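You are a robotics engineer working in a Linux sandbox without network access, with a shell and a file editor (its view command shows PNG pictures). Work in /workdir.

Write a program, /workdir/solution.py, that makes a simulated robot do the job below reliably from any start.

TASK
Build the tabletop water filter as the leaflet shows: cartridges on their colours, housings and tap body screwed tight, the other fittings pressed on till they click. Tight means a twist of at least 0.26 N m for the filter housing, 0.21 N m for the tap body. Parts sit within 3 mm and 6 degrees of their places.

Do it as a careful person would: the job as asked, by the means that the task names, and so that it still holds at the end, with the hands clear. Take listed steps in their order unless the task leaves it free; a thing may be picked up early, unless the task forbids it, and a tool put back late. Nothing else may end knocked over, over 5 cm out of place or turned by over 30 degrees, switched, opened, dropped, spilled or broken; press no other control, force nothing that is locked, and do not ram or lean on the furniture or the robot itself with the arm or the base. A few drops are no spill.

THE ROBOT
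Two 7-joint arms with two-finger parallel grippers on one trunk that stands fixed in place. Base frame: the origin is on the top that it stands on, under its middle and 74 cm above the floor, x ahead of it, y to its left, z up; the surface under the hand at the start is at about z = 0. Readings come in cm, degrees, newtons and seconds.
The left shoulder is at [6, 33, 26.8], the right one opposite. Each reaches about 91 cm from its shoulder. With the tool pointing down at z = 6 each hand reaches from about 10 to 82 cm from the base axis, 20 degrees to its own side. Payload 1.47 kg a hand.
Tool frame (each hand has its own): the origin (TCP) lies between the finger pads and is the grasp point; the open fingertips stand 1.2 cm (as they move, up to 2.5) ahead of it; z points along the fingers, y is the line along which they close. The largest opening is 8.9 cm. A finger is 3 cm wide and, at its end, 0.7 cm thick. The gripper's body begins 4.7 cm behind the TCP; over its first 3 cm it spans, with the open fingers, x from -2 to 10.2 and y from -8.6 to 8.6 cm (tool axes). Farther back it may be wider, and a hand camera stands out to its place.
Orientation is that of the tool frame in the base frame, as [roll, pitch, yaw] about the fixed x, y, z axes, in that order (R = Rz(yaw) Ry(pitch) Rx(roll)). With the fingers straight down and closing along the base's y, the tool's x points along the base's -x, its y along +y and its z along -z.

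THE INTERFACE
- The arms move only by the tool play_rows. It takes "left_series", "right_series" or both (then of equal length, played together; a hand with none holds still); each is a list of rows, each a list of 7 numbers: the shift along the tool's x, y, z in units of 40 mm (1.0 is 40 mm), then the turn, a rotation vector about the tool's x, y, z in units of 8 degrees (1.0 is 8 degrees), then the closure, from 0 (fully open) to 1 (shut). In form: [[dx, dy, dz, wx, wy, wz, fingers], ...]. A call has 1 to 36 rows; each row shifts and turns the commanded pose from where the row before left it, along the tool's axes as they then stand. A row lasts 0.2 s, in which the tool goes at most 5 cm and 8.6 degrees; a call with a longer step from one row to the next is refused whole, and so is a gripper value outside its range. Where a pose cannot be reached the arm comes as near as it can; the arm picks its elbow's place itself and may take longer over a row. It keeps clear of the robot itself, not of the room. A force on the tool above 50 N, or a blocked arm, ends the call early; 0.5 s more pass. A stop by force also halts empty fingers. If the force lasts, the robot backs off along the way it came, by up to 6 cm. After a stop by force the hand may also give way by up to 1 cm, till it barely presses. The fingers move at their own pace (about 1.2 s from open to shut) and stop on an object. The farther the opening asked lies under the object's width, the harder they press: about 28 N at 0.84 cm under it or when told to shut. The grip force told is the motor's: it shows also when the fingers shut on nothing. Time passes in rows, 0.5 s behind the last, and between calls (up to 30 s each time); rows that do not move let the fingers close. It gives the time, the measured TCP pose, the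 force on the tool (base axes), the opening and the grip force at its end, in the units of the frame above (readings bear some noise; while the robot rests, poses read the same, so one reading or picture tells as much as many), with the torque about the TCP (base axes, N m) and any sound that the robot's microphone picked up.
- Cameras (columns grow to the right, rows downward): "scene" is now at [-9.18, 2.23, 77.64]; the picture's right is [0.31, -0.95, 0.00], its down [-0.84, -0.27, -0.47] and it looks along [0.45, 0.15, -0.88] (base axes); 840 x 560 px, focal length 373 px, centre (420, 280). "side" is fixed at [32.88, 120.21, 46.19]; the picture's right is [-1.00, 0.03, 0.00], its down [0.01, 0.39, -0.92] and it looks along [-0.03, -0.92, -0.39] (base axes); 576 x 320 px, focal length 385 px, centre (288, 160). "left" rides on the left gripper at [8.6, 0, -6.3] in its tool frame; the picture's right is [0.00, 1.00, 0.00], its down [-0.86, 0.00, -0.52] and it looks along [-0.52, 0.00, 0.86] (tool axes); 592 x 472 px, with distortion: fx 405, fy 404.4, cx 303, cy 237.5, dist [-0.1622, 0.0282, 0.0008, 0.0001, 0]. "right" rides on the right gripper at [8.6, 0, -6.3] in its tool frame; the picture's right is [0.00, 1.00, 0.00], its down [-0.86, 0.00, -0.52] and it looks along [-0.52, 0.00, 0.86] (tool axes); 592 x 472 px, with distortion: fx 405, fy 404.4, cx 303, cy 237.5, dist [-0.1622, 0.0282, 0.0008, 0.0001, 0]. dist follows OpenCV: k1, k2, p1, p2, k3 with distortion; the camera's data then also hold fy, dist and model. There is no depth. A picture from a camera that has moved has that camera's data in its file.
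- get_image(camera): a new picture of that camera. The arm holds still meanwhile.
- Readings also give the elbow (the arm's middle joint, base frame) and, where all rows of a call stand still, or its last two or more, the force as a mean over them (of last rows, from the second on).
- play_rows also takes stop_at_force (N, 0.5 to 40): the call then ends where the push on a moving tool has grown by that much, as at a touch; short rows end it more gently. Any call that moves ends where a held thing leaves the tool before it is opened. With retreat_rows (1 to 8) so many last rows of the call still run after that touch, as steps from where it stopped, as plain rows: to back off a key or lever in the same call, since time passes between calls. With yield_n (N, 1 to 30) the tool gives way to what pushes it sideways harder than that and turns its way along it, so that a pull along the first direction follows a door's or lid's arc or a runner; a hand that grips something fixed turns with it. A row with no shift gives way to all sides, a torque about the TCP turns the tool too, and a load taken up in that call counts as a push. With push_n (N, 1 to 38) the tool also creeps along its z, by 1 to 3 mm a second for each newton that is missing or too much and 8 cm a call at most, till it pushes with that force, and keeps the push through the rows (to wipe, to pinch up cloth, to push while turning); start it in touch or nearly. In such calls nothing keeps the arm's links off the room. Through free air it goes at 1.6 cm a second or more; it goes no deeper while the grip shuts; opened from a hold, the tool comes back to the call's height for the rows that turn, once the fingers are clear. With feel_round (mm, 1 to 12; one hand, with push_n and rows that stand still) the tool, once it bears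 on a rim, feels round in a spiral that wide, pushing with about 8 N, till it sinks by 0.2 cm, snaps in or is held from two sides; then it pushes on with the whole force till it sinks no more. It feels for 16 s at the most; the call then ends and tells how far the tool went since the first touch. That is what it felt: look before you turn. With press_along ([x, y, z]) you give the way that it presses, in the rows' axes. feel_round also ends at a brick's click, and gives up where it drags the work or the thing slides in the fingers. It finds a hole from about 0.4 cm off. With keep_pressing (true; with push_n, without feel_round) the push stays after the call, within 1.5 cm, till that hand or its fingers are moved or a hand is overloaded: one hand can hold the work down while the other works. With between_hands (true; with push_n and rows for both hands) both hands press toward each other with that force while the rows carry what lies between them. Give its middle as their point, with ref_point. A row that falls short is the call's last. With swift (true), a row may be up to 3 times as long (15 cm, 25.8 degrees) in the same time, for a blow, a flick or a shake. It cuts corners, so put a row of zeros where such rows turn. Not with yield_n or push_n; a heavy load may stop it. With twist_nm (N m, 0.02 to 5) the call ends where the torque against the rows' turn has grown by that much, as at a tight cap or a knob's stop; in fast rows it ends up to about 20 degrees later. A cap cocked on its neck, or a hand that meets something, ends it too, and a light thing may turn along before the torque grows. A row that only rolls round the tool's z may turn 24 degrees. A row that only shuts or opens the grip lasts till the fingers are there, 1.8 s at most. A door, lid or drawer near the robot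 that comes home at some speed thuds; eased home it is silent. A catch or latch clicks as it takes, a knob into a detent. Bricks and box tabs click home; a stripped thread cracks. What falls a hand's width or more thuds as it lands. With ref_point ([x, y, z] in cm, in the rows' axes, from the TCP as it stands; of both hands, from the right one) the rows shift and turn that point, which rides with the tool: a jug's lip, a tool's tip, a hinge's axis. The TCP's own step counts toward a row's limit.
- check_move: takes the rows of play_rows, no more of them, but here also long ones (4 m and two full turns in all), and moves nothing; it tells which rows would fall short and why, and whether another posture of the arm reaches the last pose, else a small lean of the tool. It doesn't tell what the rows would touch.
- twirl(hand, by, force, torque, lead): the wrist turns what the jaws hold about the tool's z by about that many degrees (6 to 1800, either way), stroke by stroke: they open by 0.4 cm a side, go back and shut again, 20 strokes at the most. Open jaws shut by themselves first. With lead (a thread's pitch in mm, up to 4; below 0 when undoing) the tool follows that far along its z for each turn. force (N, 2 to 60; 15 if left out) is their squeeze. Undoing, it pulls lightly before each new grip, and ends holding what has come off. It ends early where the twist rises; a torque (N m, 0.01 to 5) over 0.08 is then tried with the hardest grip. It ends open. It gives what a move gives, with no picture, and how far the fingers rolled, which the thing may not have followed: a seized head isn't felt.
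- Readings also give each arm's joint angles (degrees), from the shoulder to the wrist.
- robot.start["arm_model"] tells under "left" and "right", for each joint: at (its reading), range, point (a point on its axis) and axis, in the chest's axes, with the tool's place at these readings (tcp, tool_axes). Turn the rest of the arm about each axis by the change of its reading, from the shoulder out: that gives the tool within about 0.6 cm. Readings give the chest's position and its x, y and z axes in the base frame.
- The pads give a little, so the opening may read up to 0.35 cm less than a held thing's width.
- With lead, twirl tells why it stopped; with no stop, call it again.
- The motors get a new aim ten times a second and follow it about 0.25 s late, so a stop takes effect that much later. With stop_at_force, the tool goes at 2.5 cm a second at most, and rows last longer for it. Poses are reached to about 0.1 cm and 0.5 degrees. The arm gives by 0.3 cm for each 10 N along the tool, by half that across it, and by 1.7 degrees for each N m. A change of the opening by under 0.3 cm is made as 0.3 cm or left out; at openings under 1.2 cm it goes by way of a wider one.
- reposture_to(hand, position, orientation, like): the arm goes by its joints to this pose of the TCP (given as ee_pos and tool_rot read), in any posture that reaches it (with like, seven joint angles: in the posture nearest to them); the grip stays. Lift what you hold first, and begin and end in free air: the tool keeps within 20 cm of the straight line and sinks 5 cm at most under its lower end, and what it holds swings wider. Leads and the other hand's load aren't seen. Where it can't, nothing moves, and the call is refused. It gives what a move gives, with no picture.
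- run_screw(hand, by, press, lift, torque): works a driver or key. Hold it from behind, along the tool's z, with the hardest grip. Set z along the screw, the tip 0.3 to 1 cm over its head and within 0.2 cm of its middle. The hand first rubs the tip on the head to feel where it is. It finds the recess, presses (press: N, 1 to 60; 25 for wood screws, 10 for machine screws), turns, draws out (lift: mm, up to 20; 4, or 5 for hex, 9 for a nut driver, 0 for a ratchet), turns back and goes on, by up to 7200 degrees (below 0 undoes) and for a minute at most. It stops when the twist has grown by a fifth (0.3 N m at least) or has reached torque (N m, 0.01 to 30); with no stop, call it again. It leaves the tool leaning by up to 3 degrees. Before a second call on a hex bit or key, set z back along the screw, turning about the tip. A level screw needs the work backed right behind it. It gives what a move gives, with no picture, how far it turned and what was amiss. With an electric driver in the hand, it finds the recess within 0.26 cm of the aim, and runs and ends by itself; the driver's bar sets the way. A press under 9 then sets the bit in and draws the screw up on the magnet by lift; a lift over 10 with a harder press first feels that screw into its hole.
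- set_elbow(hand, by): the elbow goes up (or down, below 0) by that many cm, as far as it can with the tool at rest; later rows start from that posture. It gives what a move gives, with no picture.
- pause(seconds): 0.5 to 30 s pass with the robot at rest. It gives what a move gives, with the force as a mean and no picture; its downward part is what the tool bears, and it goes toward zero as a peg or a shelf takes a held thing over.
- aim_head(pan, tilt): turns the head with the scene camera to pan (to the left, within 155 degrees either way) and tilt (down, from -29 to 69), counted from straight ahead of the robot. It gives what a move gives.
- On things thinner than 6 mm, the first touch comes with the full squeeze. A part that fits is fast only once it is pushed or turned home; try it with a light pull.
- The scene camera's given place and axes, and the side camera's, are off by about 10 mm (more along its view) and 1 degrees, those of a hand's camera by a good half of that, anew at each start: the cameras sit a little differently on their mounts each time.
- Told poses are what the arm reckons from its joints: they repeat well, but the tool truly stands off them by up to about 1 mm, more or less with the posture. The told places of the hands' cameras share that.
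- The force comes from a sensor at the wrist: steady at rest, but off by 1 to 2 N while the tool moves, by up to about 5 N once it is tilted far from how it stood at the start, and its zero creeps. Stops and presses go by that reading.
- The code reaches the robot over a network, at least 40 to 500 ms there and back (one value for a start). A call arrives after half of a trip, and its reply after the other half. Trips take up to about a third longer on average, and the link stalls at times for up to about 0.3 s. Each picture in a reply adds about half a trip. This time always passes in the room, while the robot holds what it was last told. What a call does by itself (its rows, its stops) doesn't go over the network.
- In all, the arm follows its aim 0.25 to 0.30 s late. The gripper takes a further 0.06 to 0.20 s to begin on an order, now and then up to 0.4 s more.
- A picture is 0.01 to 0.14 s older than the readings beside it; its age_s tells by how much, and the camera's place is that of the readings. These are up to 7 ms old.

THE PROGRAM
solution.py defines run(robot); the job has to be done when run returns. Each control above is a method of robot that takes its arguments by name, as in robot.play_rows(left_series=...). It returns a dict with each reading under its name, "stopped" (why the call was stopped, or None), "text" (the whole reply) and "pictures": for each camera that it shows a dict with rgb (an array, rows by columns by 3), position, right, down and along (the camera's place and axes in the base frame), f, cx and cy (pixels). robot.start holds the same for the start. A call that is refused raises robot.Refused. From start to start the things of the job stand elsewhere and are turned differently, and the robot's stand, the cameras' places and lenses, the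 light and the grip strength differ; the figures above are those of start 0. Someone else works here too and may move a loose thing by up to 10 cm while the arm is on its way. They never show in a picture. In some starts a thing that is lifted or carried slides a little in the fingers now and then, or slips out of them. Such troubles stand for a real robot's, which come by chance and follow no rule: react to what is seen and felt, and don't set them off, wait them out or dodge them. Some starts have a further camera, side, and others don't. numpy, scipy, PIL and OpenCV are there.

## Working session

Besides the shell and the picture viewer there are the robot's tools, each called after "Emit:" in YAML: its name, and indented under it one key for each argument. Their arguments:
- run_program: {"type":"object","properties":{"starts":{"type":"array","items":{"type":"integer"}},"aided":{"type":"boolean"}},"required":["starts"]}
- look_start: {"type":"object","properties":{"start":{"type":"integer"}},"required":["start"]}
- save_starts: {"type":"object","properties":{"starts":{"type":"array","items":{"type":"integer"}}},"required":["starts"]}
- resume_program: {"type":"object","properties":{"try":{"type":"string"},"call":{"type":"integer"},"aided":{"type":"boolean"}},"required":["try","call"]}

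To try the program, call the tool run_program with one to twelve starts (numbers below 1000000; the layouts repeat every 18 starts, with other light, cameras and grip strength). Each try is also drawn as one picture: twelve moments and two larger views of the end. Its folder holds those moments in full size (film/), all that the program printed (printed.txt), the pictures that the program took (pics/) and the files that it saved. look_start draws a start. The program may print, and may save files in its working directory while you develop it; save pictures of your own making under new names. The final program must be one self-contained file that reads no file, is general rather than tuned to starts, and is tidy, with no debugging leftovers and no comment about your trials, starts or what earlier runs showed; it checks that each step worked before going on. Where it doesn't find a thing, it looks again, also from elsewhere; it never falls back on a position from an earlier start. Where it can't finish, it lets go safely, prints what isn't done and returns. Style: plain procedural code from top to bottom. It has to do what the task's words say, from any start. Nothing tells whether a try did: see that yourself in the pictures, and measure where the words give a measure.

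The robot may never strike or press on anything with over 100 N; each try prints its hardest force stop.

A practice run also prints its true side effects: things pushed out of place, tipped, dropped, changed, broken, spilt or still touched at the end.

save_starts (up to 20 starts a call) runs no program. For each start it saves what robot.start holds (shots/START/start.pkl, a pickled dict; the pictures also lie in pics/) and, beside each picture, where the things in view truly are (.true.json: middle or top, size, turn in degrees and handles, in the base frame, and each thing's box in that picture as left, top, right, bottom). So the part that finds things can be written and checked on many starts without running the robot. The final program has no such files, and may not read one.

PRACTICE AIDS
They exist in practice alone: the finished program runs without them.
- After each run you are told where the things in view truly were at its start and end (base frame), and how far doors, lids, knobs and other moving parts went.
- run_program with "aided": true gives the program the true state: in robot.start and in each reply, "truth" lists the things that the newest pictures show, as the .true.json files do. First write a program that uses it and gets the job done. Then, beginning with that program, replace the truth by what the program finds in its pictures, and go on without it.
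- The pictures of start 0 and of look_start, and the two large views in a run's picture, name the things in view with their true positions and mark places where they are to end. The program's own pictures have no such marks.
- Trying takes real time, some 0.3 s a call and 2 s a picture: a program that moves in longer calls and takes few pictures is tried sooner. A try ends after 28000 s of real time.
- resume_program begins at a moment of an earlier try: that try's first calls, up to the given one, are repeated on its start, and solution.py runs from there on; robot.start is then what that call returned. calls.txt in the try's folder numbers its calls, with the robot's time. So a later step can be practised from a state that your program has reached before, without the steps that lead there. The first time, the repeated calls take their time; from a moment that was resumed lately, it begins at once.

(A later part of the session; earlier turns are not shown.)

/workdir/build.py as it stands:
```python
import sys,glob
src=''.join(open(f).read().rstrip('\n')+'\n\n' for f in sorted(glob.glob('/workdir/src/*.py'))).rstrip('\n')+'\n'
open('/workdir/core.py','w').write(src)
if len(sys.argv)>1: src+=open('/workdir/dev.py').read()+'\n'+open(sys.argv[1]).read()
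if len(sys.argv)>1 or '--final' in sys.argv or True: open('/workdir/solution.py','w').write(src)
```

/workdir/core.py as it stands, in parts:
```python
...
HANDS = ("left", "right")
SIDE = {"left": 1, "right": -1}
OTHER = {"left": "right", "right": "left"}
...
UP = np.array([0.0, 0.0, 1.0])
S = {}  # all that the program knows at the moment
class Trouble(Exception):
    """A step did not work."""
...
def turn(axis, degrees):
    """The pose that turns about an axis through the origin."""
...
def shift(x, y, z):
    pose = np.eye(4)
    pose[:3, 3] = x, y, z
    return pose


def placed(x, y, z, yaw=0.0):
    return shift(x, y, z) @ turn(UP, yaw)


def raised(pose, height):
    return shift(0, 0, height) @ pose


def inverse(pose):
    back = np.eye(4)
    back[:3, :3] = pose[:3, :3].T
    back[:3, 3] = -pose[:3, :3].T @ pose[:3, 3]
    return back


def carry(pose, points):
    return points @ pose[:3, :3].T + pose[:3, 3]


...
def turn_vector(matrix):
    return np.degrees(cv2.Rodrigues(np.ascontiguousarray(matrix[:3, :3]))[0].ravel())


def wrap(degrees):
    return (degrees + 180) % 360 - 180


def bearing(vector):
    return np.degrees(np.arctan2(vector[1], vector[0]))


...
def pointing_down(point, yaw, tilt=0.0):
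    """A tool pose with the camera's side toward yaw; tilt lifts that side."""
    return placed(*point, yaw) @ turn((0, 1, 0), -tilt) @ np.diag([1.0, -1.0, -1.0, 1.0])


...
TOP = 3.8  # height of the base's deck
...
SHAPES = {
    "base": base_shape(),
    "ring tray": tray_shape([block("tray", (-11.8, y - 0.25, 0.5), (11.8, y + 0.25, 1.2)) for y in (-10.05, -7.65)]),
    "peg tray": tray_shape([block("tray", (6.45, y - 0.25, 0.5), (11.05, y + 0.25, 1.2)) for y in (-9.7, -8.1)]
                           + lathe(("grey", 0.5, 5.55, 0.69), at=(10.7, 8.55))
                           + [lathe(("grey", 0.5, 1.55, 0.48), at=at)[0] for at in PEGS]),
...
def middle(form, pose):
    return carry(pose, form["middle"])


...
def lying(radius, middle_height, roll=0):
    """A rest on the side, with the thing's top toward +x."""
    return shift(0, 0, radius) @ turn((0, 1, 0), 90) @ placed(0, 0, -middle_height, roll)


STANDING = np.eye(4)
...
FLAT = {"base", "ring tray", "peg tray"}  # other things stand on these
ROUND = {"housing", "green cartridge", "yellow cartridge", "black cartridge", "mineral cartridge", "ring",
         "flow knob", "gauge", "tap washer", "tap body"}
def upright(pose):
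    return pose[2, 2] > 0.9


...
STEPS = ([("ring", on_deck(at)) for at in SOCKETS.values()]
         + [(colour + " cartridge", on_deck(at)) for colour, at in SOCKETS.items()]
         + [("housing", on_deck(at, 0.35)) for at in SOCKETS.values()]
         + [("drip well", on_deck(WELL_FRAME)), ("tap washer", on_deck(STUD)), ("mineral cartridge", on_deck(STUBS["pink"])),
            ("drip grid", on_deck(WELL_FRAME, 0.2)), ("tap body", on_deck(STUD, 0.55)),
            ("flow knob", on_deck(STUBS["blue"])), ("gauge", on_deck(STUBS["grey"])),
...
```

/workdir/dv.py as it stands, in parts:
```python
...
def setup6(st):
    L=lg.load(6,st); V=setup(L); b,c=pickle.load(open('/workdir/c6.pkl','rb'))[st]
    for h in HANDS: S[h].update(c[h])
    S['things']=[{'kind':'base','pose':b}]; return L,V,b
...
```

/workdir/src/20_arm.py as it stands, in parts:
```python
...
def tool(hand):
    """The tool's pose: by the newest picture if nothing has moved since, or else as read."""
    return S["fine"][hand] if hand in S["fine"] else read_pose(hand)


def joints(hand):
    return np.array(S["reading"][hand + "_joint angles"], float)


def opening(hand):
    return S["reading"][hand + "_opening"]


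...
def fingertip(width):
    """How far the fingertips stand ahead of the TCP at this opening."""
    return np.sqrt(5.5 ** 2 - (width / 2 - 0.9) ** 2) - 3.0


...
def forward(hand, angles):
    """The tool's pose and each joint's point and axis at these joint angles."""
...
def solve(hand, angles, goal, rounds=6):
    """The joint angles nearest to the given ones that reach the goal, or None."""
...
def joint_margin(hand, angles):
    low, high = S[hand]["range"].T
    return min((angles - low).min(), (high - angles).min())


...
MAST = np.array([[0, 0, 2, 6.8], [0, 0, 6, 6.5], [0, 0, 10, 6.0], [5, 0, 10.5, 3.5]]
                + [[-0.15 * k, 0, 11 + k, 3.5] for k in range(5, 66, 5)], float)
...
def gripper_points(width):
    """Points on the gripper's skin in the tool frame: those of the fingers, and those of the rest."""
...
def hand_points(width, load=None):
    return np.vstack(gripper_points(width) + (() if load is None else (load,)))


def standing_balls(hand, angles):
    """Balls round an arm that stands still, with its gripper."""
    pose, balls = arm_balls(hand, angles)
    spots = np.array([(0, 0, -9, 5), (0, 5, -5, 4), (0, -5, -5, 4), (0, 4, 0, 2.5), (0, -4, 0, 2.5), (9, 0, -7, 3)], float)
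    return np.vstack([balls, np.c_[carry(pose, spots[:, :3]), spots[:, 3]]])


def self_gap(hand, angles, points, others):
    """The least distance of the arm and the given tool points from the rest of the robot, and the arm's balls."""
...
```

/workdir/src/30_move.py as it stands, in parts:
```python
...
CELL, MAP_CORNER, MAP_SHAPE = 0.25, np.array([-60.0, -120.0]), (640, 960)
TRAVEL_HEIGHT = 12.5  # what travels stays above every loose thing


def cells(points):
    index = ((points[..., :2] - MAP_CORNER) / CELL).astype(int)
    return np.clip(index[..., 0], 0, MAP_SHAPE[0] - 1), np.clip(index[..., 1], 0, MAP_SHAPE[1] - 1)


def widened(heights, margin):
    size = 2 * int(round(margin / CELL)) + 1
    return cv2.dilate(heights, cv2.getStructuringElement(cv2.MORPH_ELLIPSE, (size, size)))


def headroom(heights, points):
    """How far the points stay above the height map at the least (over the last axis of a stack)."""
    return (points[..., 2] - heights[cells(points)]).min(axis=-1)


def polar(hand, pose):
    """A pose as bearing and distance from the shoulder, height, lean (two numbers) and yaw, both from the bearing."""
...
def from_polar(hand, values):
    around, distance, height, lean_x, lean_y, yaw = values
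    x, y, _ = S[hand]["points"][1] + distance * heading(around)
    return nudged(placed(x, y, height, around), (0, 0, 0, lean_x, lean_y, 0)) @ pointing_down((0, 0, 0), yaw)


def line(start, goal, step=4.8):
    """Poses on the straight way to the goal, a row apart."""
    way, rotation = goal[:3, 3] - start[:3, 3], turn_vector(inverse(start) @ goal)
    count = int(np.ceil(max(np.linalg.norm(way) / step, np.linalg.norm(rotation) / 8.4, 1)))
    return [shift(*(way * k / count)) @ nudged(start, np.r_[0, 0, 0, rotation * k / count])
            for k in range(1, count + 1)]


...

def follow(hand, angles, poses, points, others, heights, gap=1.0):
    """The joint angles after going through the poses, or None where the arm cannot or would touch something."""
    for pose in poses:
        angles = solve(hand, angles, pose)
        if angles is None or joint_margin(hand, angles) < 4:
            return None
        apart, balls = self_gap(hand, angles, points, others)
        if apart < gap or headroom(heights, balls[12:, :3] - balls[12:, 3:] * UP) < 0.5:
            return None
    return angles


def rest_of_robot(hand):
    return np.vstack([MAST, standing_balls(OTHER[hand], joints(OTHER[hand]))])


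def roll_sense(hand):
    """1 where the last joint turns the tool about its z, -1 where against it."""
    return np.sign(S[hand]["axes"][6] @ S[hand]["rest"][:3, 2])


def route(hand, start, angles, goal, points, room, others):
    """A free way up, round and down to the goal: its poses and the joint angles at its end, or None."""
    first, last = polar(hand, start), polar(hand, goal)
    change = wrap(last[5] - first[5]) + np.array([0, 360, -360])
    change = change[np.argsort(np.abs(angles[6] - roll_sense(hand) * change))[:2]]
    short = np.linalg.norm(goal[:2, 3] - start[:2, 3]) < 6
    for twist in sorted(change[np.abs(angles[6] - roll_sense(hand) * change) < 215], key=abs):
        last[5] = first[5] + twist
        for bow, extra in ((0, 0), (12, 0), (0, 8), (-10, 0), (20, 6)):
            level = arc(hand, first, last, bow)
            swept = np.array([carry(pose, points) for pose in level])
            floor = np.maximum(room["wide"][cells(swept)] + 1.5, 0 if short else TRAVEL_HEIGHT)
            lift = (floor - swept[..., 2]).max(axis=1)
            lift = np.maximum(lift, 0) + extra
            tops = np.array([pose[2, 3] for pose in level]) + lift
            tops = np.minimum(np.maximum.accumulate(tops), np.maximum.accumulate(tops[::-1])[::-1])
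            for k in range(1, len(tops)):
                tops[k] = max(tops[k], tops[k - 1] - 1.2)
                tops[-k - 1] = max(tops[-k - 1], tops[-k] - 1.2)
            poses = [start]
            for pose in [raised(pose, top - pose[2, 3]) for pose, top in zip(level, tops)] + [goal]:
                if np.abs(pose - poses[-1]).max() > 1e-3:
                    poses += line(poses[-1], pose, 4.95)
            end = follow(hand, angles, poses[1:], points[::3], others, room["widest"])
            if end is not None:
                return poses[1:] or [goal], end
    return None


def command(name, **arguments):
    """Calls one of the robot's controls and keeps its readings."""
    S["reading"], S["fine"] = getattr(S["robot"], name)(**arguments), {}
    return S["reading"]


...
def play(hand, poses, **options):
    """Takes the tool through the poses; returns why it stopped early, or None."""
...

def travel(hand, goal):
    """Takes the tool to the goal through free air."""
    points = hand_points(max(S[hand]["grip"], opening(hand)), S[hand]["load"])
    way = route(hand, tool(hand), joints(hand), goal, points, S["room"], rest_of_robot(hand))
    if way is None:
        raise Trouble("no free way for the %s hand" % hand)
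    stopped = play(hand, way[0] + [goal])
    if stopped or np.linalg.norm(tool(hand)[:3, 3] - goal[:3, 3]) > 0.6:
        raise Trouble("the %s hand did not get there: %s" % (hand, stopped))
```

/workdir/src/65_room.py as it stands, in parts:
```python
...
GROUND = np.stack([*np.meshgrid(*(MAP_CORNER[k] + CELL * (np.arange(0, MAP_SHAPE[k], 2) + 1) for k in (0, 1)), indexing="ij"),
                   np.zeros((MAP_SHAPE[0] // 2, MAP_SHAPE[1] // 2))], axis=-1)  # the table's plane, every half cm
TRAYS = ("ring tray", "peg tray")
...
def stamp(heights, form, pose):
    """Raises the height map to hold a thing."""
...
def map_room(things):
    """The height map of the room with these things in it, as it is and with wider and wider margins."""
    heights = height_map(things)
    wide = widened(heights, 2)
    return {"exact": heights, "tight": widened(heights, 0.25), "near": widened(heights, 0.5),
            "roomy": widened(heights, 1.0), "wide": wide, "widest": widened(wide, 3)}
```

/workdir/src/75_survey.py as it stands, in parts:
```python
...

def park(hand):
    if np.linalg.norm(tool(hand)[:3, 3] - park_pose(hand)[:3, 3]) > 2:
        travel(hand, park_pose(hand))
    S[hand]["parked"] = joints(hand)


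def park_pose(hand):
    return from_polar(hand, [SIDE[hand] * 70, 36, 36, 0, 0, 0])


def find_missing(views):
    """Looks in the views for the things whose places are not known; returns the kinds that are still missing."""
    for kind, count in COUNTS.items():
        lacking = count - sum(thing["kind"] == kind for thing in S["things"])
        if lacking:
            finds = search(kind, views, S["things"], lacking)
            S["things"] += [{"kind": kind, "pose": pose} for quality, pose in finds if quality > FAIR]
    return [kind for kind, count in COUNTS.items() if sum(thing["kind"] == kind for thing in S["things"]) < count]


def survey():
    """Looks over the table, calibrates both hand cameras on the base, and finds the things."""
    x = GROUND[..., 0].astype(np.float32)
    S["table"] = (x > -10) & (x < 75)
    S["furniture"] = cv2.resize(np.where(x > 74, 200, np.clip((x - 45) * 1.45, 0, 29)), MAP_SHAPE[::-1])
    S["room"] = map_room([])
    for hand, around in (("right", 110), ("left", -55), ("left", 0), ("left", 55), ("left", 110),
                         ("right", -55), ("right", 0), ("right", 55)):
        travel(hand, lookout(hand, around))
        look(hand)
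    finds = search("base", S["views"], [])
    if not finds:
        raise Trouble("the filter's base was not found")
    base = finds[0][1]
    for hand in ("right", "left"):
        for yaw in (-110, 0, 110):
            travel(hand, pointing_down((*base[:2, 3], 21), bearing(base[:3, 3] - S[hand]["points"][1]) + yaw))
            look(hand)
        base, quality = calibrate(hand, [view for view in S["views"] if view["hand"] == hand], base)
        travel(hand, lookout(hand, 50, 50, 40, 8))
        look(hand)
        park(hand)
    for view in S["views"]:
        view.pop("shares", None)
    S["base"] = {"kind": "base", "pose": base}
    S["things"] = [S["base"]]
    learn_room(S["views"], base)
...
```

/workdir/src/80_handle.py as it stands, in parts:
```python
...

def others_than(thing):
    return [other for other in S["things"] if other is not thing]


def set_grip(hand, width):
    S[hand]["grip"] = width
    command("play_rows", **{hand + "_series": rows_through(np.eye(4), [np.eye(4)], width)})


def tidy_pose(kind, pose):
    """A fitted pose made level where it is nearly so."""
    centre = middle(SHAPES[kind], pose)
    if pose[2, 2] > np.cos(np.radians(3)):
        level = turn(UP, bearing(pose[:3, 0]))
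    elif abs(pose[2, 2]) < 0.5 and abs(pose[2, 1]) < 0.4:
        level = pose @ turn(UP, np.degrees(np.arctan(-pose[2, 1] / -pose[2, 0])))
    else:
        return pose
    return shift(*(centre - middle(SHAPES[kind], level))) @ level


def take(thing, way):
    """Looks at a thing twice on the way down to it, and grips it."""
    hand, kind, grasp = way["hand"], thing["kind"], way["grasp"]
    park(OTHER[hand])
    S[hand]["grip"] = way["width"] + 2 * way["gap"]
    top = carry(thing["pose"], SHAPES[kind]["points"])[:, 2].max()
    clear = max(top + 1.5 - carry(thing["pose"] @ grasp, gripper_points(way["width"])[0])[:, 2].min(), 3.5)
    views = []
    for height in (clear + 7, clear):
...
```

```bash
cd /workdir; cp -r src src_c3; cat > src/70_plan.py <<'E'

# ---------------------------------------------------------------- planning a move
# A way is a dict: hand, width of the hold, gap a side on the way in, grasp (the tool's pose in the thing's frame),
# goal (the thing's pose where it is let go) and final (whether that is its place in the filter).

ALL_ROUND = range(0, 360, 10)
CARTRIDGE = [((0,), (0, 0), 3.8, (6.4, 7.4), (5.5, 7.0, 4.0))]
ELBOW = [((90, 270), (0, 0), 1.8, (1.0, 1.8), (1.5, 2.0)), ((0, 180), (0, -0.65), 3.1, (1.0,), (1.9, 2.3))]
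HOLDS = {  # yaws of the tool, middle and width of the hold, heights of the fingertips from above and from the side
    "ring": [((0, 180), (0, 2.4), 0.8, (0.1,), ())],
    "yellow cartridge": CARTRIDGE, "black cartridge": CARTRIDGE, "green cartridge": CARTRIDGE,
    "housing": [((0,), (0, 0), 5.6, (7.0, 8.0), (6.0, 7.5, 4.5))],
    "drip well": [((0, 180), (0, 0), 5.6, (0.7,), ()), ((90, 270), (0, 0), 6.6, (0.7,), ())],
    "tap washer": [((0,), (0, 0), 3.8, (0.1,), ())],
    "mineral cartridge": [((0,), (0, 0), 3.2, (5.2, 6.2), (4.5, 6.0, 3.0))],
    "drip grid": [(range(0, 360, 15), (2.1, 0), 1.3, (1.5,), ())],
    "tap body": [((0,), (0, 0), 2.8, (2.9, 3.5), (2.5, 3.3))],
    "flow knob": [((0,), (0, 0), 2.8, (0.6, 1.1), (1.0,))],
    "gauge": [((0,), (0, 0), 4.0, (1.7, 2.2), (2.5,))],
    "orange elbow": ELBOW, "red elbow": ELBOW,
    "spout": [((0, 180), (0.7, 0), 1.2, (6.0,), ())],
}
SCREWED = {"housing": 0.26, "tap body": 0.21}  # the least twist, in N m
DROPPED = {"ring": 1.7, "tap washer": 0.55}  # how far above its place the fingertips have to stay
FROM_ABOVE, FROM_ASIDE = (0, 15, -15, 30, -30), (45, -45, 60, -60, 70, -70, 35, -35)
EMPTY = dict.fromkeys(("tight", "near", "roomy"), np.zeros(MAP_SHAPE, np.float32))


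def grasps(kind, tilts):
    """The ways to hold a thing with the tool tilted off its axis."""
    found = []
    for yaws, centre, width, tips, sides in HOLDS[kind]:
        for tilt in tilts:
            sin, cos = abs(np.sin(np.radians(tilt))), abs(np.cos(np.radians(tilt)))
            if abs(tilt) <= 30:
                places = [(rank + abs(tilt) / 4, 0.75 * (tilt != 0), tip + 1.5 * sin) for rank, tip in enumerate(tips)]
            else:
                dips = (0.6, 0.45) if kind.endswith("elbow") else (min(width / 2 - 0.35, 2.0), 0.8)
                places = [(rank + 3 * shallow, dip - 1.5 * cos, height)
                          for rank, height in enumerate(sides) for shallow, dip in enumerate(dips)]
            for cost, past, height in places:
                pose = pointing_down((np.sign(tilt) * past, 0, height), 0, tilt) @ shift(0, 0, -fingertip(width))
                found += [{"cost": cost, "width": width, "grasp": placed(*centre, 0, yaw) @ pose} for yaw in yaws]
    return found


def spins(kind):
    return ALL_ROUND if kind in ROUND else (0,)


def lean(pose):
    return np.degrees(np.arccos(np.clip(-pose[2, 2], -1, 1)))


def crowding(pose, width, gap, room, own):
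    """A cost for how close the gripper comes to things as it opens by gap a side; None where it would touch one."""
    if lean(pose) > 76 or abs(pose[2, 1]) > 0.55:
        return None
    fingers, rest = (carry(pose, np.vstack(pair)) for pair in zip(gripper_points(width), gripper_points(width + 2 * gap)))
    if headroom(room["tight"], fingers) < 0.07 or min(headroom(room["near"], rest), headroom(own, rest)) < 0.3:
        return None
    return 2.0 * sum((headroom(room["near"], fingers) < 0, headroom(room["roomy"], fingers) < 0,
                      headroom(room["roomy"], rest) < 1))


def own_map(kind, pose):
    heights = np.zeros(MAP_SHAPE, np.float32)
    stamp(heights, SHAPES[kind], pose)
    return widened(heights, 0.5)


def parked_robot(hand):
    """Balls round the mast and the other arm at its park."""
    return np.vstack([MAST, standing_balls(OTHER[hand], S[OTHER[hand]]["parked"])])


def posture(hand, pose, width, room):
    """Joint angles that put the tool at the pose, clear of the robot and the room; or None."""
    angles, place = S[hand]["parked"].copy(), polar(hand, pose)
    if place[1] > 84:
        return None
    angles[0] += np.sign(S[hand]["axes"][0][2]) * (place[0] - polar(hand, park_pose(hand))[0])
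    for part in (0.5, 1):
        angles = solve(hand, angles, from_polar(hand, place * (1, 1, 1, part, part, 0)), 12)
        if angles is None:
            return None
    angles[6] = wrap(angles[6] + turn_vector(inverse(forward(hand, angles)[0]) @ pose)[2] * roll_sense(hand))
    if abs(angles[6]) > ROLL_LIMIT:
        return None
    return follow(hand, angles, [pose], hand_points(width)[::3], parked_robot(hand), room["widest"])


def strain(hand, pose):
    """A cost for reaching very far or very near, for leaning, and for the camera on the shoulder's side."""
    _, distance, _, lean_x, lean_y, yaw = polar(hand, pose)
    return (max(distance - 62, 0) / 3 + max(24 - distance, 0) / 3 + distance / 40
            + (yaw / 110) ** 2 + max(lean_y, 0) / 15 + abs(lean_x) / 30)


def ways_to_take(kind, pose, holds, room, banned):
    """The ways in which a hand can take a thing with one of the holds, spun where it is round; the best first."""
    own, ways = own_map(kind, pose), []
    for hold in holds:
        for spin in spins(kind):
            grasp = turn(UP, spin) @ hold["grasp"]
            at = pose @ grasp
            for rank, gap in enumerate((0.8, 0.5, 0.3)):
                cost = crowding(at, hold["width"], gap, room, own)
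                if cost is not None:
                    cost += hold["cost"] + 2 * rank + 8 * abs(at[2, 1]) + lean(at) ** 2 / 1200
                    ways += [{**hold, "hand": hand, "gap": gap, "spin": spin, "grasp": grasp, "cost": cost + strain(hand, at)}
                             for hand in ([hold["hand"]] if "hand" in hold else HANDS)]
                    break
    for way in sorted(ways, key=lambda way: way["cost"]):
        at = pose @ way["grasp"]
        if any(hand == way["hand"] and np.linalg.norm(turn_vector(inverse(at) @ tried)) < 25
               and np.linalg.norm(at[:3, 3] - tried[:3, 3]) < 3 for hand, tried in banned):
            continue
        if posture(way["hand"], at, way["width"] + 2 * way["gap"], room) is not None:
            yield way


def release_pose(kind, goal, way):
    """Where a thing is let go: above the goal if the fingertips need that to stay clear."""
    tips = carry(goal @ way["grasp"], gripper_points(way["width"])[0])[:, 2].min()
    floor = goal[2, 3] + DROPPED.get(kind, 0.12) if way["final"] else 0.12
    return raised(goal, max(floor - tips, 0))


def ways_to_put(kind, goal, way, yaws, room):
    """The way, with each of the goal's yaws in which its hand can leave the thing there; the best first."""
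    own, options = own_map(kind, goal), []
    swing = 30 if way["final"] and kind in SCREWED else 0
    for yaw in yaws:
        pose = placed(*goal[:3, 3], yaw) @ shift(*-goal[:3, 3]) @ goal
        release = release_pose(kind, pose, way)
        costs = [crowding(release @ turn(UP, part) @ way["grasp"], way["width"], 0.3, room, own)
                 for part in range(-swing, swing + 1, 10)]
        if None not in costs:
            options.append((np.mean(costs) + strain(way["hand"], release @ way["grasp"]), yaw, pose, release))
    for cost, _, pose, release in sorted(options, key=lambda option: option[:2]):
        angles = posture(way["hand"], release @ way["grasp"], way["width"], room)
        if angles is not None and abs(angles[6]) + swing < ROLL_LIMIT:
            yield {**way, "goal": pose, "cost": way["cost"] + cost}


def endings(kind, goal, room):
    """The holds, each with its hand, with which a thing can be put in its place."""
    holds = []
    for hold in grasps(kind, (0,) if kind in SCREWED else FROM_ABOVE):
        for hand in HANDS:
            holds += islice(ways_to_put(kind, goal, {**hold, "hand": hand, "final": True}, spins(kind), room), 1)
    return holds


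def free_spots(kind, hand, near, room):
    """Bare places on the table that the hand reaches well, and its fellow too if it can be; the best first."""
    bare = (S["bare"] & (room["exact"][::2, ::2] < 0.1)).astype(np.uint8)
    free, spots = cv2.distanceTransform(bare, cv2.DIST_L2, 5)[::4, ::4] / 2, GROUND[::4, ::4]
    cost = np.linalg.norm(spots - near, axis=2) / 15 + np.maximum(9 - free, 0) + np.maximum(np.abs(spots[..., 0] - 32) - 14, 0) / 2
    for who, weight in ((hand, 1), (OTHER[hand], 0.3)):
        distance = np.linalg.norm((spots - S[who]["points"][1])[..., :2], axis=2)
        cost += weight * (np.maximum(distance - 58, 0) / 3 + np.maximum(28 - distance, 0) / 2)
    cost[free < max(SHAPES[kind]["radius"] + 0.5, 4)] = np.inf
    while np.isfinite(cost.min()):
        best = np.unravel_index(cost.argmin(), cost.shape)
        yield spots[best]
        cost[np.linalg.norm(spots - spots[best], axis=2) < 9] = np.inf


def ways_aside(kind, rest, way, near, room):
    """The way, with goals at free spots where the thing rests in the given pose."""
    for spot in islice(free_spots(kind, way["hand"], near, room), 5):
        yield from islice(ways_to_put(kind, shift(*spot) @ rest, {**way, "final": False}, range(0, 360, 40), room), 4)


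def has_route(kind, pose, way, angles, room):
    """Whether the arm finds a way from these joint angles to the thing, and with the thing to the goal."""
    hand, at, others = way["hand"], pose @ way["grasp"], parked_robot(way["hand"])
    there = route(hand, forward(hand, angles)[0], angles, at, hand_points(way["width"] + 2 * way["gap"]), room, others)
    load = hand_points(way["width"], carry(inverse(way["grasp"]), SHAPES[kind]["points"][::3]))
    end = release_pose(kind, way["goal"], way) @ way["grasp"]
    return there is not None and route(hand, at, there[1], end, load, room, others) is not None


def next_moves(kind, pose, ends, room, banned, depth):
    """The moves after which at most depth more take the thing to its place with one of the endings."""
    if depth == 0:
        for way in islice(ways_to_take(kind, pose, ends if upright(pose) else [], room, banned), 12):
            yield {**way, "goal": way["goal"] @ turn(UP, -way["spin"])}
        return
    here = middle(SHAPES[kind], pose)
    level = shift(-here[0], -here[1], -lowest(kind, pose)) @ pose
    choices = [(STANDING, FROM_ABOVE if upright(pose) else FROM_ASIDE)]
    if depth > 1 and not upright(pose):
        choices.append((level, FROM_ASIDE + (90, -90, 110, -110, 135, -135)))
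    for rest, tilts in choices if kind != "spout" else []:
        holds = [{**hold, "cost": hold["cost"] + (rest is STANDING) * lean(hold["grasp"]) ** 2 / 1200} for hold in grasps(kind, tilts)
                 if rest is level or crowding(shift(20, 0, 0.1) @ hold["grasp"], hold["width"], 0.3, EMPTY, EMPTY["near"]) is not None]
        for way in islice(ways_to_take(kind, pose, holds, room, banned), 5):
            for move in ways_aside(kind, rest, way, (here + ends[0]["goal"][:3, 3]) / 2 * (1, 1, 0), room):
                if next(next_moves(kind, move["goal"], ends, room, [], depth - 1), None):
                    yield move


def plan(thing, goal, banned):
    """The next move of a thing: to its place if a hand can do that, or else to a free spot to be gripped anew."""
    kind, room = thing["kind"], map_room(others_than(thing))
    ends = endings(kind, goal, room)
    if not ends:
        raise Trouble("no hand reaches its place")
    for depth in range(3):
        for way in islice(next_moves(kind, thing["pose"], ends, room, banned, depth), 12):
            if has_route(kind, thing["pose"], way, S[way["hand"]]["parked"], room):
                return way
    raise Trouble("no hand finds a way to take it")
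E
python3 - <<'E'
s=open('/workdir/src/30_move.py').read()
s=s.replace('''TRAVEL_HEIGHT = 12.5  # what travels stays above every loose thing
''','''TRAVEL_HEIGHT = 12.5  # what travels stays above every loose thing
ROLL_LIMIT = 165  # of the last joint
''')
s=s.replace('''def follow(hand, angles, poses, points, others, heights, gap=1.0):''','''def follow(hand, angles, poses, points, others, heights):''')
s=s.replace('''        if apart < gap or headroom(heights, balls[12:, :3] - balls[12:, 3:] * UP) < 0.5:
            return None
''','''        if apart < 1 or headroom(heights, balls[12:, :3] - balls[12:, 3:] * UP) < 0.5:
            return None
''')
s=s.replace('''room["wide"][cells(swept)] + 1.5''','''room["wide"][cells(swept)] + 2.2''')
a=s.index('def travel(')
s=s[:a]+'''def park_pose(hand):
    return from_polar(hand, [SIDE[hand] * 70, 36, 36, 0, 0, 0])


def park_posture(hand):
    """The joint angles at the park with the elbow straight up."""
    angles = joints(hand) * (0, 1, 0, 1, 0, 1, 0)
    offset = forward(hand, angles)[0][:3, 3] - S[hand]["points"][1]
    angles[0] = np.sign(S[hand]["axes"][0][2]) * wrap(SIDE[hand] * 70 - bearing(offset))
    angles[6] = roll_sense(hand) * turn_vector(inverse(forward(hand, angles)[0]) @ park_pose(hand))[2]
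    return solve(hand, angles, park_pose(hand), 30)


def free_way(hand, goal):
    points = hand_points(max(S[hand]["grip"], opening(hand)), S[hand]["load"])
    return route(hand, tool(hand), joints(hand), goal, points, S["room"], rest_of_robot(hand))


def go(hand, poses):
    stopped = play(hand, poses + poses[-1:])
    if stopped or np.linalg.norm(tool(hand)[:3, 3] - poses[-1][:3, 3]) > 0.6:
        raise Trouble("the %s hand did not get there: %s" % (hand, stopped))


def park(hand):
    """Takes the arm out of the way, and sets its posture right if that has wandered."""
    goal = park_pose(hand)
    if np.linalg.norm(tool(hand)[:3, 3] - goal[:3, 3]) > 2:
        way = free_way(hand, goal)
        go(hand, way[0] if way else line(tool(hand), raised(tool(hand), max(goal[2, 3] - tool(hand)[2, 3], 0))))
    if np.abs(joints(hand) - S[hand]["parked"]).max() > 30:
        rotation = Rotation.from_matrix(goal[:3, :3]).as_euler("xyz", degrees=True)
        command("reposture_to", hand=hand, position=goal[:3, 3].tolist(), orientation=rotation.tolist(),
                like=S[hand]["parked"].tolist())


def travel(hand, goal):
    """Takes the tool to the goal through free air, by way of the park if need be."""
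    way = free_way(hand, goal)
    if way is None:
        park(hand)
        way = free_way(hand, goal)
    if way is None:
        raise Trouble("no free way for the %s hand" % hand)
    go(hand, way[0])
'''
s=s.replace('''            poses = [start]
            for pose in [raised(pose, top - pose[2, 3]) for pose, top in zip(level, tops)] + [goal]:
                if np.abs(pose - poses[-1]).max() > 1e-3:
                    poses += line(poses[-1], pose, 4.95)
            end = follow(hand, angles, poses[1:], points[::3], others, room["widest"])
''','''            poses = [start]
            for pose in [raised(pose, top - pose[2, 3]) for pose, top in zip(level, tops)] + [goal]:
                if np.abs(pose - poses[-1]).max() > 1e-3:
                    poses += line(poses[-1], pose, 4.95)
            end = follow(hand, angles, poses[1:], points[::3], others, room["widest"])
''')
open('/workdir/src/30_move.py','w').write(s)
s=open('/workdir/src/75_survey.py').read()
a=s.index('def park(hand)'); b=s.index('def find_missing')
s=s[:a]+s[b:]
open('/workdir/src/75_survey.py','w').write(s)
s=open('/workdir/src/65_room.py').read()
s+='''

def others_than(thing):
    return [other for other in S["things"] if other is not thing]


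def lowest(kind, pose):
    return carry(pose, SHAPES[kind]["points"])[:, 2].min()


def at_rest(kind, pose):
    """A fitted pose made level, and set down on what is under it, where it is nearly so."""
    centre = middle(SHAPES[kind], pose)
    if pose[2, 2] > np.cos(np.radians(4)):
        level = turn(UP, bearing(pose[:3, 0]))
    elif abs(pose[2, 2]) < 0.07 and kind in ROUND:
        level = turn(UP, bearing(pose[:3, 2])) @ lying(0, 0)
    else:
        level = pose
    pose, grounds = shift(*(centre - middle(SHAPES[kind], level))) @ level, [0.0]
    for thing in S["things"]:
        x, y, _ = np.abs(carry(inverse(thing["pose"]), centre))
        if thing["kind"] in TRAYS and max(x, y) < 12.6:
            grounds = [0.5, 1.2] if kind in ("ring", "tap washer") else [0.5]
        if thing["kind"] == "base" and x < 16.5 and y < 7.5:
            grounds = [TOP - 0.05]
    sink = min((lowest(kind, pose) - ground for ground in grounds), key=abs)
    return raised(pose, -sink) if abs(sink) < 0.45 else pose
'''
open('/workdir/src/65_room.py','w').write(s)
s=open('/workdir/src/80_handle.py').read()
a=s.index('def others_than'); b=s.index('def set_grip'); s=s[:a]+s[b:]
open('/workdir/src/80_handle.py','w').write(s)
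E
cat > t10.py <<'E'
from dv import *
import sys
def world(st):
    L,V,b=setup6(st); S.update(pickle.load(open('/tmp/w%d.pkl'%st,'rb')))
    for t in S['things']:
        if st==0 and t['kind']=='black cartridge': t['pose']=placed(35.4,73.8,0)
        if t['kind'] not in FLAT: t['pose']=at_rest(t['kind'],t['pose'])
    S['reading']=L[0][2]
    for h in HANDS: S[h]['parked']=park_posture(h)
    return L,V,b
def job(b,line):
    t0=time.process_time()
    for kind,loc in STEPS:
        c=[t for t in S['things'] if t['kind']==kind and not t.get('done')]; t=c[0]; line+=' |'+kind[:3]; t1=time.process_time()
        for k in range(4):
            try: w=plan(t,b@loc,[])
            except Trouble as e: line+=' FAIL(%s)'%str(e)[8:14]; break
            T1,T2=t['pose']@w['grasp'],w['goal']@w['grasp']
            line+=' '+w['hand'][0]+('%.0f/%.0f'%(lean(T1),lean(T2)) if lean(T1)>2 or lean(T2)>2 else '')+('@%.0f'%bearing((inverse(b)@T2)[:3,0]) if w['final'] and kind.split()[-1] in('body','knob') else '')+('!' if w['gap']<.4 else '')
            t['pose']=w['goal']
            if w['final']: break
        else: line+=' LOOP'
        t['done']=True; t['pose']=b@loc
        if time.process_time()-t1>5: line+='[%.0fs]'%(time.process_time()-t1)
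    print(line,'%.0fs'%(time.process_time()-t0),flush=True)
if __name__=='__main__':
  for st in map(int,sys.argv[1:]):
    L,V,b=world(st); job(b,'%d'%st)
def why(hand,pose,width,room):
    angles,place=S[hand]["parked"].copy(),polar(hand,pose)
    angles[0]+=np.sign(S[hand]["axes"][0][2])*(place[0]-polar(hand,park_pose(hand))[0])
    for part in (.5,1):
        angles=solve(hand,angles,from_polar(hand,place*(1,1,1,part,part,0)),12)
        if angles is None: return 'noIK d%.0f'%place[1]
    angles[6]=wrap(angles[6]+turn_vector(inverse(forward(hand,angles)[0])@pose)[2]*roll_sense(hand))
    g,balls=self_gap(hand,angles,hand_points(width)[::3],parked_robot(hand))
    return '%s m%.0f gap%.1f head%.1f'%(angles.round(),joint_margin(hand,angles),g,headroom(room['widest'],balls[12:,:3]-balls[12:,3:]*UP))
E
python3 build.py; (timeout 560 python3 t10.py 0 1 2 3 4 5 > /tmp/o1 2>&1 &  timeout 560 python3 t10.py 6 7 8 9 10 11 > /tmp/o2 2>&1; wait); cat /tmp/o1 /tmp/o2
```

```text
0 |rin l15/15 |rin l15/15 |rin l15/15 |yel l |bla l |gre l |hou l31/60 l |hou l48/45 l |hou l |dri r |tap r15/15 |min l45/45 l |dri l15/15 |tap FAIL(finds ) |flo r30/30@-140 |gau l |ora FAIL(finds ) |red l21/21 l31/60 l15/15 |spo l 12s
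1 |rin r |rin r |rin l |yel r |bla r |gre l |hou l30/60 r |hou l |hou l |dri r15/15 |tap r15/15 |min r20/70 l |dri r15/15 |tap r@-80 |flo r30/30@-130 |gau r |ora r31/60 l15/15 |red FAIL(finds ) |spo r 10s
2 |rin l |rin l |rin l |yel l |bla l |gre l |hou l20/70 l |hou l |hou l |dri r |tap r15/15 |min r20/70 r |dri r15/15 |tap r@-90 |flo r30/30@40 |gau r |ora FAIL(reache) |red l6/6 l21/70 l |spo r 8s
3 |rin r15/15 |rin r15/15 |rin r15/15 |yel l |bla l |gre r |hou l20/70 r |hou r |hou r |dri r30/30 |tap r l15/15 |min r31/60 r |dri r15/15 |tap r30/60 r r r LOOP |flo r30/30@40 |gau FAIL(finds )[11s] |ora FAIL(reache) |red FAIL(finds ) |spo r 24s
4 |rin r15/15 |rin l15/15 |rin r15/15 |yel l |bla l |gre l |hou l22/70 l |hou l |hou l |dri r |tap r15/15 |min r20/20 FAIL(finds )[10s] |dri r15/15 |tap r@-100 |flo l30/30@50 |gau r15/15 |ora FAIL(reache) |red r21/21 l21/70 l |spo r 17s
5 |rin l15/15 |rin r |rin r15/15 |yel l |bla l |gre l |hou l30/60 l |hou l |hou l |dri r |tap r30/30 |min r30/60 r |dri r15/15 |tap r l30/60 l@-80 |flo r30/30@-140 |gau FAIL(finds )[9s] |ora FAIL(reache) |red r6/6 l21/70 l |spo r 19s
6 |rin r |rin l15/15 |rin r15/15 |yel l |bla l |gre l |hou l20/70 l |hou l |hou l |dri r |tap r15/15 |min r45/45 r |dri l30/30 |tap r@-90 |flo l30/30@40 |gau l |ora FAIL(finds ) |red FAIL(finds ) |spo r 10s
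7 |rin l |rin l |rin l |yel l |bla l |gre l |hou l30/60 l |hou l |hou l |dri r30/30 |tap r15/15 |min FAIL(finds )[12s] |dri l15/15 |tap r l22/70 l@-80 |flo l FAIL(finds )[6s] |gau l |ora FAIL(reache) |red FAIL(finds ) |spo r 29s
8 |rin l |rin l |rin r |yel l |bla l |gre l |hou l FAIL(finds )[8s] |hou l |hou l |dri r |tap r15/15 |min r22/22! l20/70 r |dri r15/15 |tap r20/20 l20/70 l@-80 |flo r30/30@80 |gau FAIL(finds )[9s] |ora FAIL(reache) |red r45/45 r |spo r 26s
9 |rin l |rin l15/15 |rin r15/15 |yel l |bla l |gre l |hou l30/60 l |hou l |hou l |dri r30/30 |tap l15/15 |min l l20/70 l |dri l15/15 |tap r30/60 FAIL(finds )[6s] |flo r30/30@50 |gau l |ora r55/35 l |red r6/6 l31/60 l |spo r 19s
10 |rin r15/15 |rin r15/15 |rin l15/15 |yel l |bla l |gre l |hou l45/45 l |hou l20/20 l31/60 l |hou l |dri l |tap r15/15 |min r45/45 r |dri r15/15 |tap r l20/70 l@-80 |flo r30/30@40 |gau r |ora FAIL(reache) |red l21/21 l21/70 l15/15 |spo r 10s
11 |rin l |rin l |rin l |yel FAIL(finds )[12s] |bla l |gre l |hou FAIL(finds ) |hou l |hou l |dri r |tap r15/15 |min FAIL(finds )[8s] |dri r15/15 |tap FAIL(finds )[5s] |flo r30/30@40 |gau FAIL(finds )[11s] |ora r6/6 r6/6 r6/6 r6/6 LOOP[5s] |red l21/21 l21/70 l |spo r 50s
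```

```bash
cd /workdir; cat > t11.py <<'E'
from t10 import *
from collections import Counter
def upto(st,kind):
    L,V,b=world(st)
    for k,loc in STEPS:
        t=[t for t in S['things'] if t['kind']==k and not t.get('done')][0]
        if k.startswith(kind): return b,t,b@loc
        t['done']=True; t['pose']=b@loc
for a in sys.argv[1:]:
    st,kind=a.split(':'); b,t,goal=upto(int(st),kind); kind=t['kind']; room=map_room(others_than(t)); p=t['pose']
    ends=endings(kind,goal,room); print('==',a,'at',middle(SHAPES[kind],p).round(1),'axis',p[:3,2].round(2),'base',b[:2,3].round(0),round(bearing(b[:3,0])))
    print(' ends',[(e['hand'][0],round(lean(e['grasp'])),e['width'],round(e['cost'],1)) for e in sorted(ends,key=lambda e:e['cost'])][:9])
    own=own_map(kind,p)
    for nm,tl in (('above',FROM_ABOVE),('aside',FROM_ASIDE),('level',(90,-90,110,-110,135,-135))):
        G=[(h,p@turn(UP,s)@h['grasp']) for h in grasps(kind,tl) for s in spins(kind)]; G=[g for g in G if lean(g[1])<76 and abs(g[1][2,1])<.55]
        if not G: continue
        ok=[g for g in G if crowding(g[1],g[0]['width'],.3,room,own) is not None]
        W=list(islice(ways_to_take(kind,p,grasps(kind,tl),room,[]),40))
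        print(' ',nm,len(G),'free',len(ok),'reach',Counter((w['hand'][0],round(lean(p@w['grasp']))) for w in W).most_common(5))
        if ok and not W: print('    ',[why(h,ok[0][1],ok[0][0]['width'],room) for h in HANDS])
E
python3 t11.py 0:tap\ w 0:tap\ b 0:ora 1:red 2:ora 3:gau 7:min 7:flo 11:yel 11:hou 11:gau
```

```text
== 0:tap w at [ 26.9 -20.7   1.5] axis [0. 0. 1.] base [38. 21.] -96
 ends [('r', 15, 3.8, np.float64(9.2)), ('l', 15, 3.8, np.float64(9.7)), ('l', 15, 3.8, np.float64(9.8)), ('r', 30, 3.8, np.float64(11.0)), ('r', 15, 3.8, np.float64(11.5)), ('l', 30, 3.8, np.float64(11.9)), ('l', 30, 3.8, np.float64(12.0)), ('r', 30, 3.8, np.float64(13.5))]
  above 180 free 180 reach [(('r', 0), 25), (('l', 0), 15)]
== 0:tap b at [41.5 -3.   1.9] axis [-0.24  0.97  0.  ] base [38. 21.] -96
 ends [('r', 0, 2.8, np.float64(2.5)), ('l', 0, 2.8, np.float64(2.6)), ('r', 0, 2.8, np.float64(3.5)), ('l', 0, 2.8, np.float64(3.5))]
  above 48 free 0 reach []
  aside 224 free 0 reach []
  level 168 free 0 reach []
== 0:ora at [24.1 -3.2  1.3] axis [ 0.01 -1.   -0.  ] base [38. 21.] -96
 ends [('r', 0, 1.8, np.float64(10.4)), ('r', 15, 1.8, np.float64(14.6)), ('r', 15, 1.8, np.float64(16.1)), ('r', 15, 1.8, np.float64(16.9))]
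  above 4 free 0 reach []
  aside 32 free 0 reach []
  level 24 free 0 reach []
== 1:red at [ 12.5 -20.5   0.8] axis [-0.83 -0.56 -0.  ] base [29. -8.] 106
 ends [('r', 0, 1.8, np.float64(3.8)), ('l', 0, 1.8, np.float64(5.0)), ('r', 15, 1.8, np.float64(8.6)), ('l', 15, 1.8, np.float64(9.5)), ('r', 15, 1.8, np.float64(9.6)), ('l', 15, 1.8, np.float64(11.3)), ('l', 15, 1.8, np.float64(11.9)), ('r', 30, 1.8, np.float64(13.4)), ('l', 30, 1.8, np.float64(14.0))]
  above 4 free 0 reach []
  aside 32 free 12 reach []
     ['[ 97.  58.  -0.  66. -29.  92. 137.] m38 gap-3.9 head7.8', 'noIK d12']
  level 24 free 8 reach [(('l', 21), 4)]
== 2:ora at [ 31.9 -22.6   0.8] axis [-0.99 -0.11  0.  ] base [33.  3.] -90
 ends []
  above 4 free 0 reach []
  aside 32 free 0 reach []
  level 24 free 0 reach []
== 3:gau at [ 16.8 -26.5   1.7] axis [0. 0. 1.] base [ 33. -20.] -92
 ends [('r', 0, 4.0, np.float64(4.4)), ('l', 0, 4.0, np.float64(4.5)), ('l', 0, 4.0, np.float64(5.1)), ('r', 0, 4.0, np.float64(5.2)), ('r', 15, 4.0, np.float64(6.0)), ('l', 15, 4.0, np.float64(6.5)), ('r', 15, 4.0, np.float64(7.0)), ('l', 15, 4.0, np.float64(7.8)), ('r', 15, 4.0, np.float64(8.0))]
  above 360 free 331 reach [(('l', 30), 40)]
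  aside 576 free 281 reach [(('l', 35), 25), (('l', 45), 13), (('l', 60), 1), (('r', 35), 1)]
== 7:min at [ 16.7 -39.1   1.6] axis [0.48 0.88 0.  ] base [31. 10.] -92
 ends [('r', 0, 3.2, np.float64(1.0)), ('l', 0, 3.2, np.float64(1.1)), ('r', 0, 3.2, np.float64(2.0)), ('l', 0, 3.2, np.float64(2.1)), ('r', 15, 3.2, np.float64(4.8)), ('l', 15, 3.2, np.float64(5.0)), ('r', 15, 3.2, np.float64(5.8)), ('l', 15, 3.2, np.float64(5.9)), ('l', 15, 3.2, np.float64(5.9))]
  above 48 free 0 reach []
  aside 336 free 72 reach [(('l', 45), 6), (('l', 55), 6), (('l', 56), 6), (('l', 46), 5), (('l', 30), 4)]
  level 252 free 69 reach [(('r', 45), 9), (('r', 46), 5)]
== 7:flo at [10.9 -5.4  1.1] axis [0. 0. 1.] base [31. 10.] -92
 ends [('r', 30, 2.8, np.float64(16.8))]
  above 360 free 352 reach [(('r', 0), 12), (('l', 0), 11), (('l', 15), 11), (('r', 15), 6)]
  aside 576 free 116 reach [(('r', 35), 20), (('l', 35), 20)]
== 11:yel at [ 6.8 22.5  4.6] axis [0. 0. 1.] base [34. -9.] -90
 ends [('l', 0, 3.8, np.float64(1.1)), ('r', 0, 3.8, np.float64(1.2)), ('l', 0, 3.8, np.float64(2.1)), ('r', 0, 3.8, np.float64(2.2)), ('l', 15, 3.8, np.float64(4.9)), ('r', 15, 3.8, np.float64(5.0)), ('l', 15, 3.8, np.float64(5.8)), ('l', 15, 3.8, np.float64(5.9)), ('r', 15, 3.8, np.float64(5.9))]
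  above 360 free 360 reach [(('r', 30), 29), (('r', 15), 9), (('l', 30), 2)]
  aside 1728 free 1472 reach [(('r', 35), 24), (('r', 45), 15), (('r', 60), 1)]
== 11:hou at [29.5 43.   2.8] axis [-0.94  0.34  0.  ] base [34. -9.] -90
 ends [('l', 0, 5.6, np.float64(3.1)), ('r', 0, 5.6, np.float64(3.2)), ('l', 0, 5.6, np.float64(4.1)), ('r', 0, 5.6, np.float64(4.2))]
  above 48 free 6 reach [(('l', 61), 2)]
  aside 336 free 204 reach [(('l', 22), 10), (('l', 36), 10), (('l', 28), 6), (('l', 48), 5), (('l', 41), 4)]
  level 252 free 166 reach [(('l', 0), 12), (('l', 10), 10), (('l', 20), 9), (('l', 22), 9)]
== 11:gau at [ 18.5 -32.5   1.7] axis [0. 0. 1.] base [34. -9.] -90
 ends [('r', 0, 4.0, np.float64(5.1)), ('l', 0, 4.0, np.float64(5.2)), ('l', 0, 4.0, np.float64(6.0)), ('r', 0, 4.0, np.float64(6.1)), ('l', 15, 4.0, np.float64(6.1)), ('r', 15, 4.0, np.float64(6.4)), ('r', 15, 4.0, np.float64(7.0)), ('l', 15, 4.0, np.float64(7.7)), ('r', 15, 4.0, np.float64(8.0))]
  above 360 free 356 reach [(('l', 30), 32), (('r', 30), 8)]
  aside 576 free 353 reach [(('l', 35), 19), (('l', 45), 14), (('r', 35), 4), (('l', 60), 3)]
```

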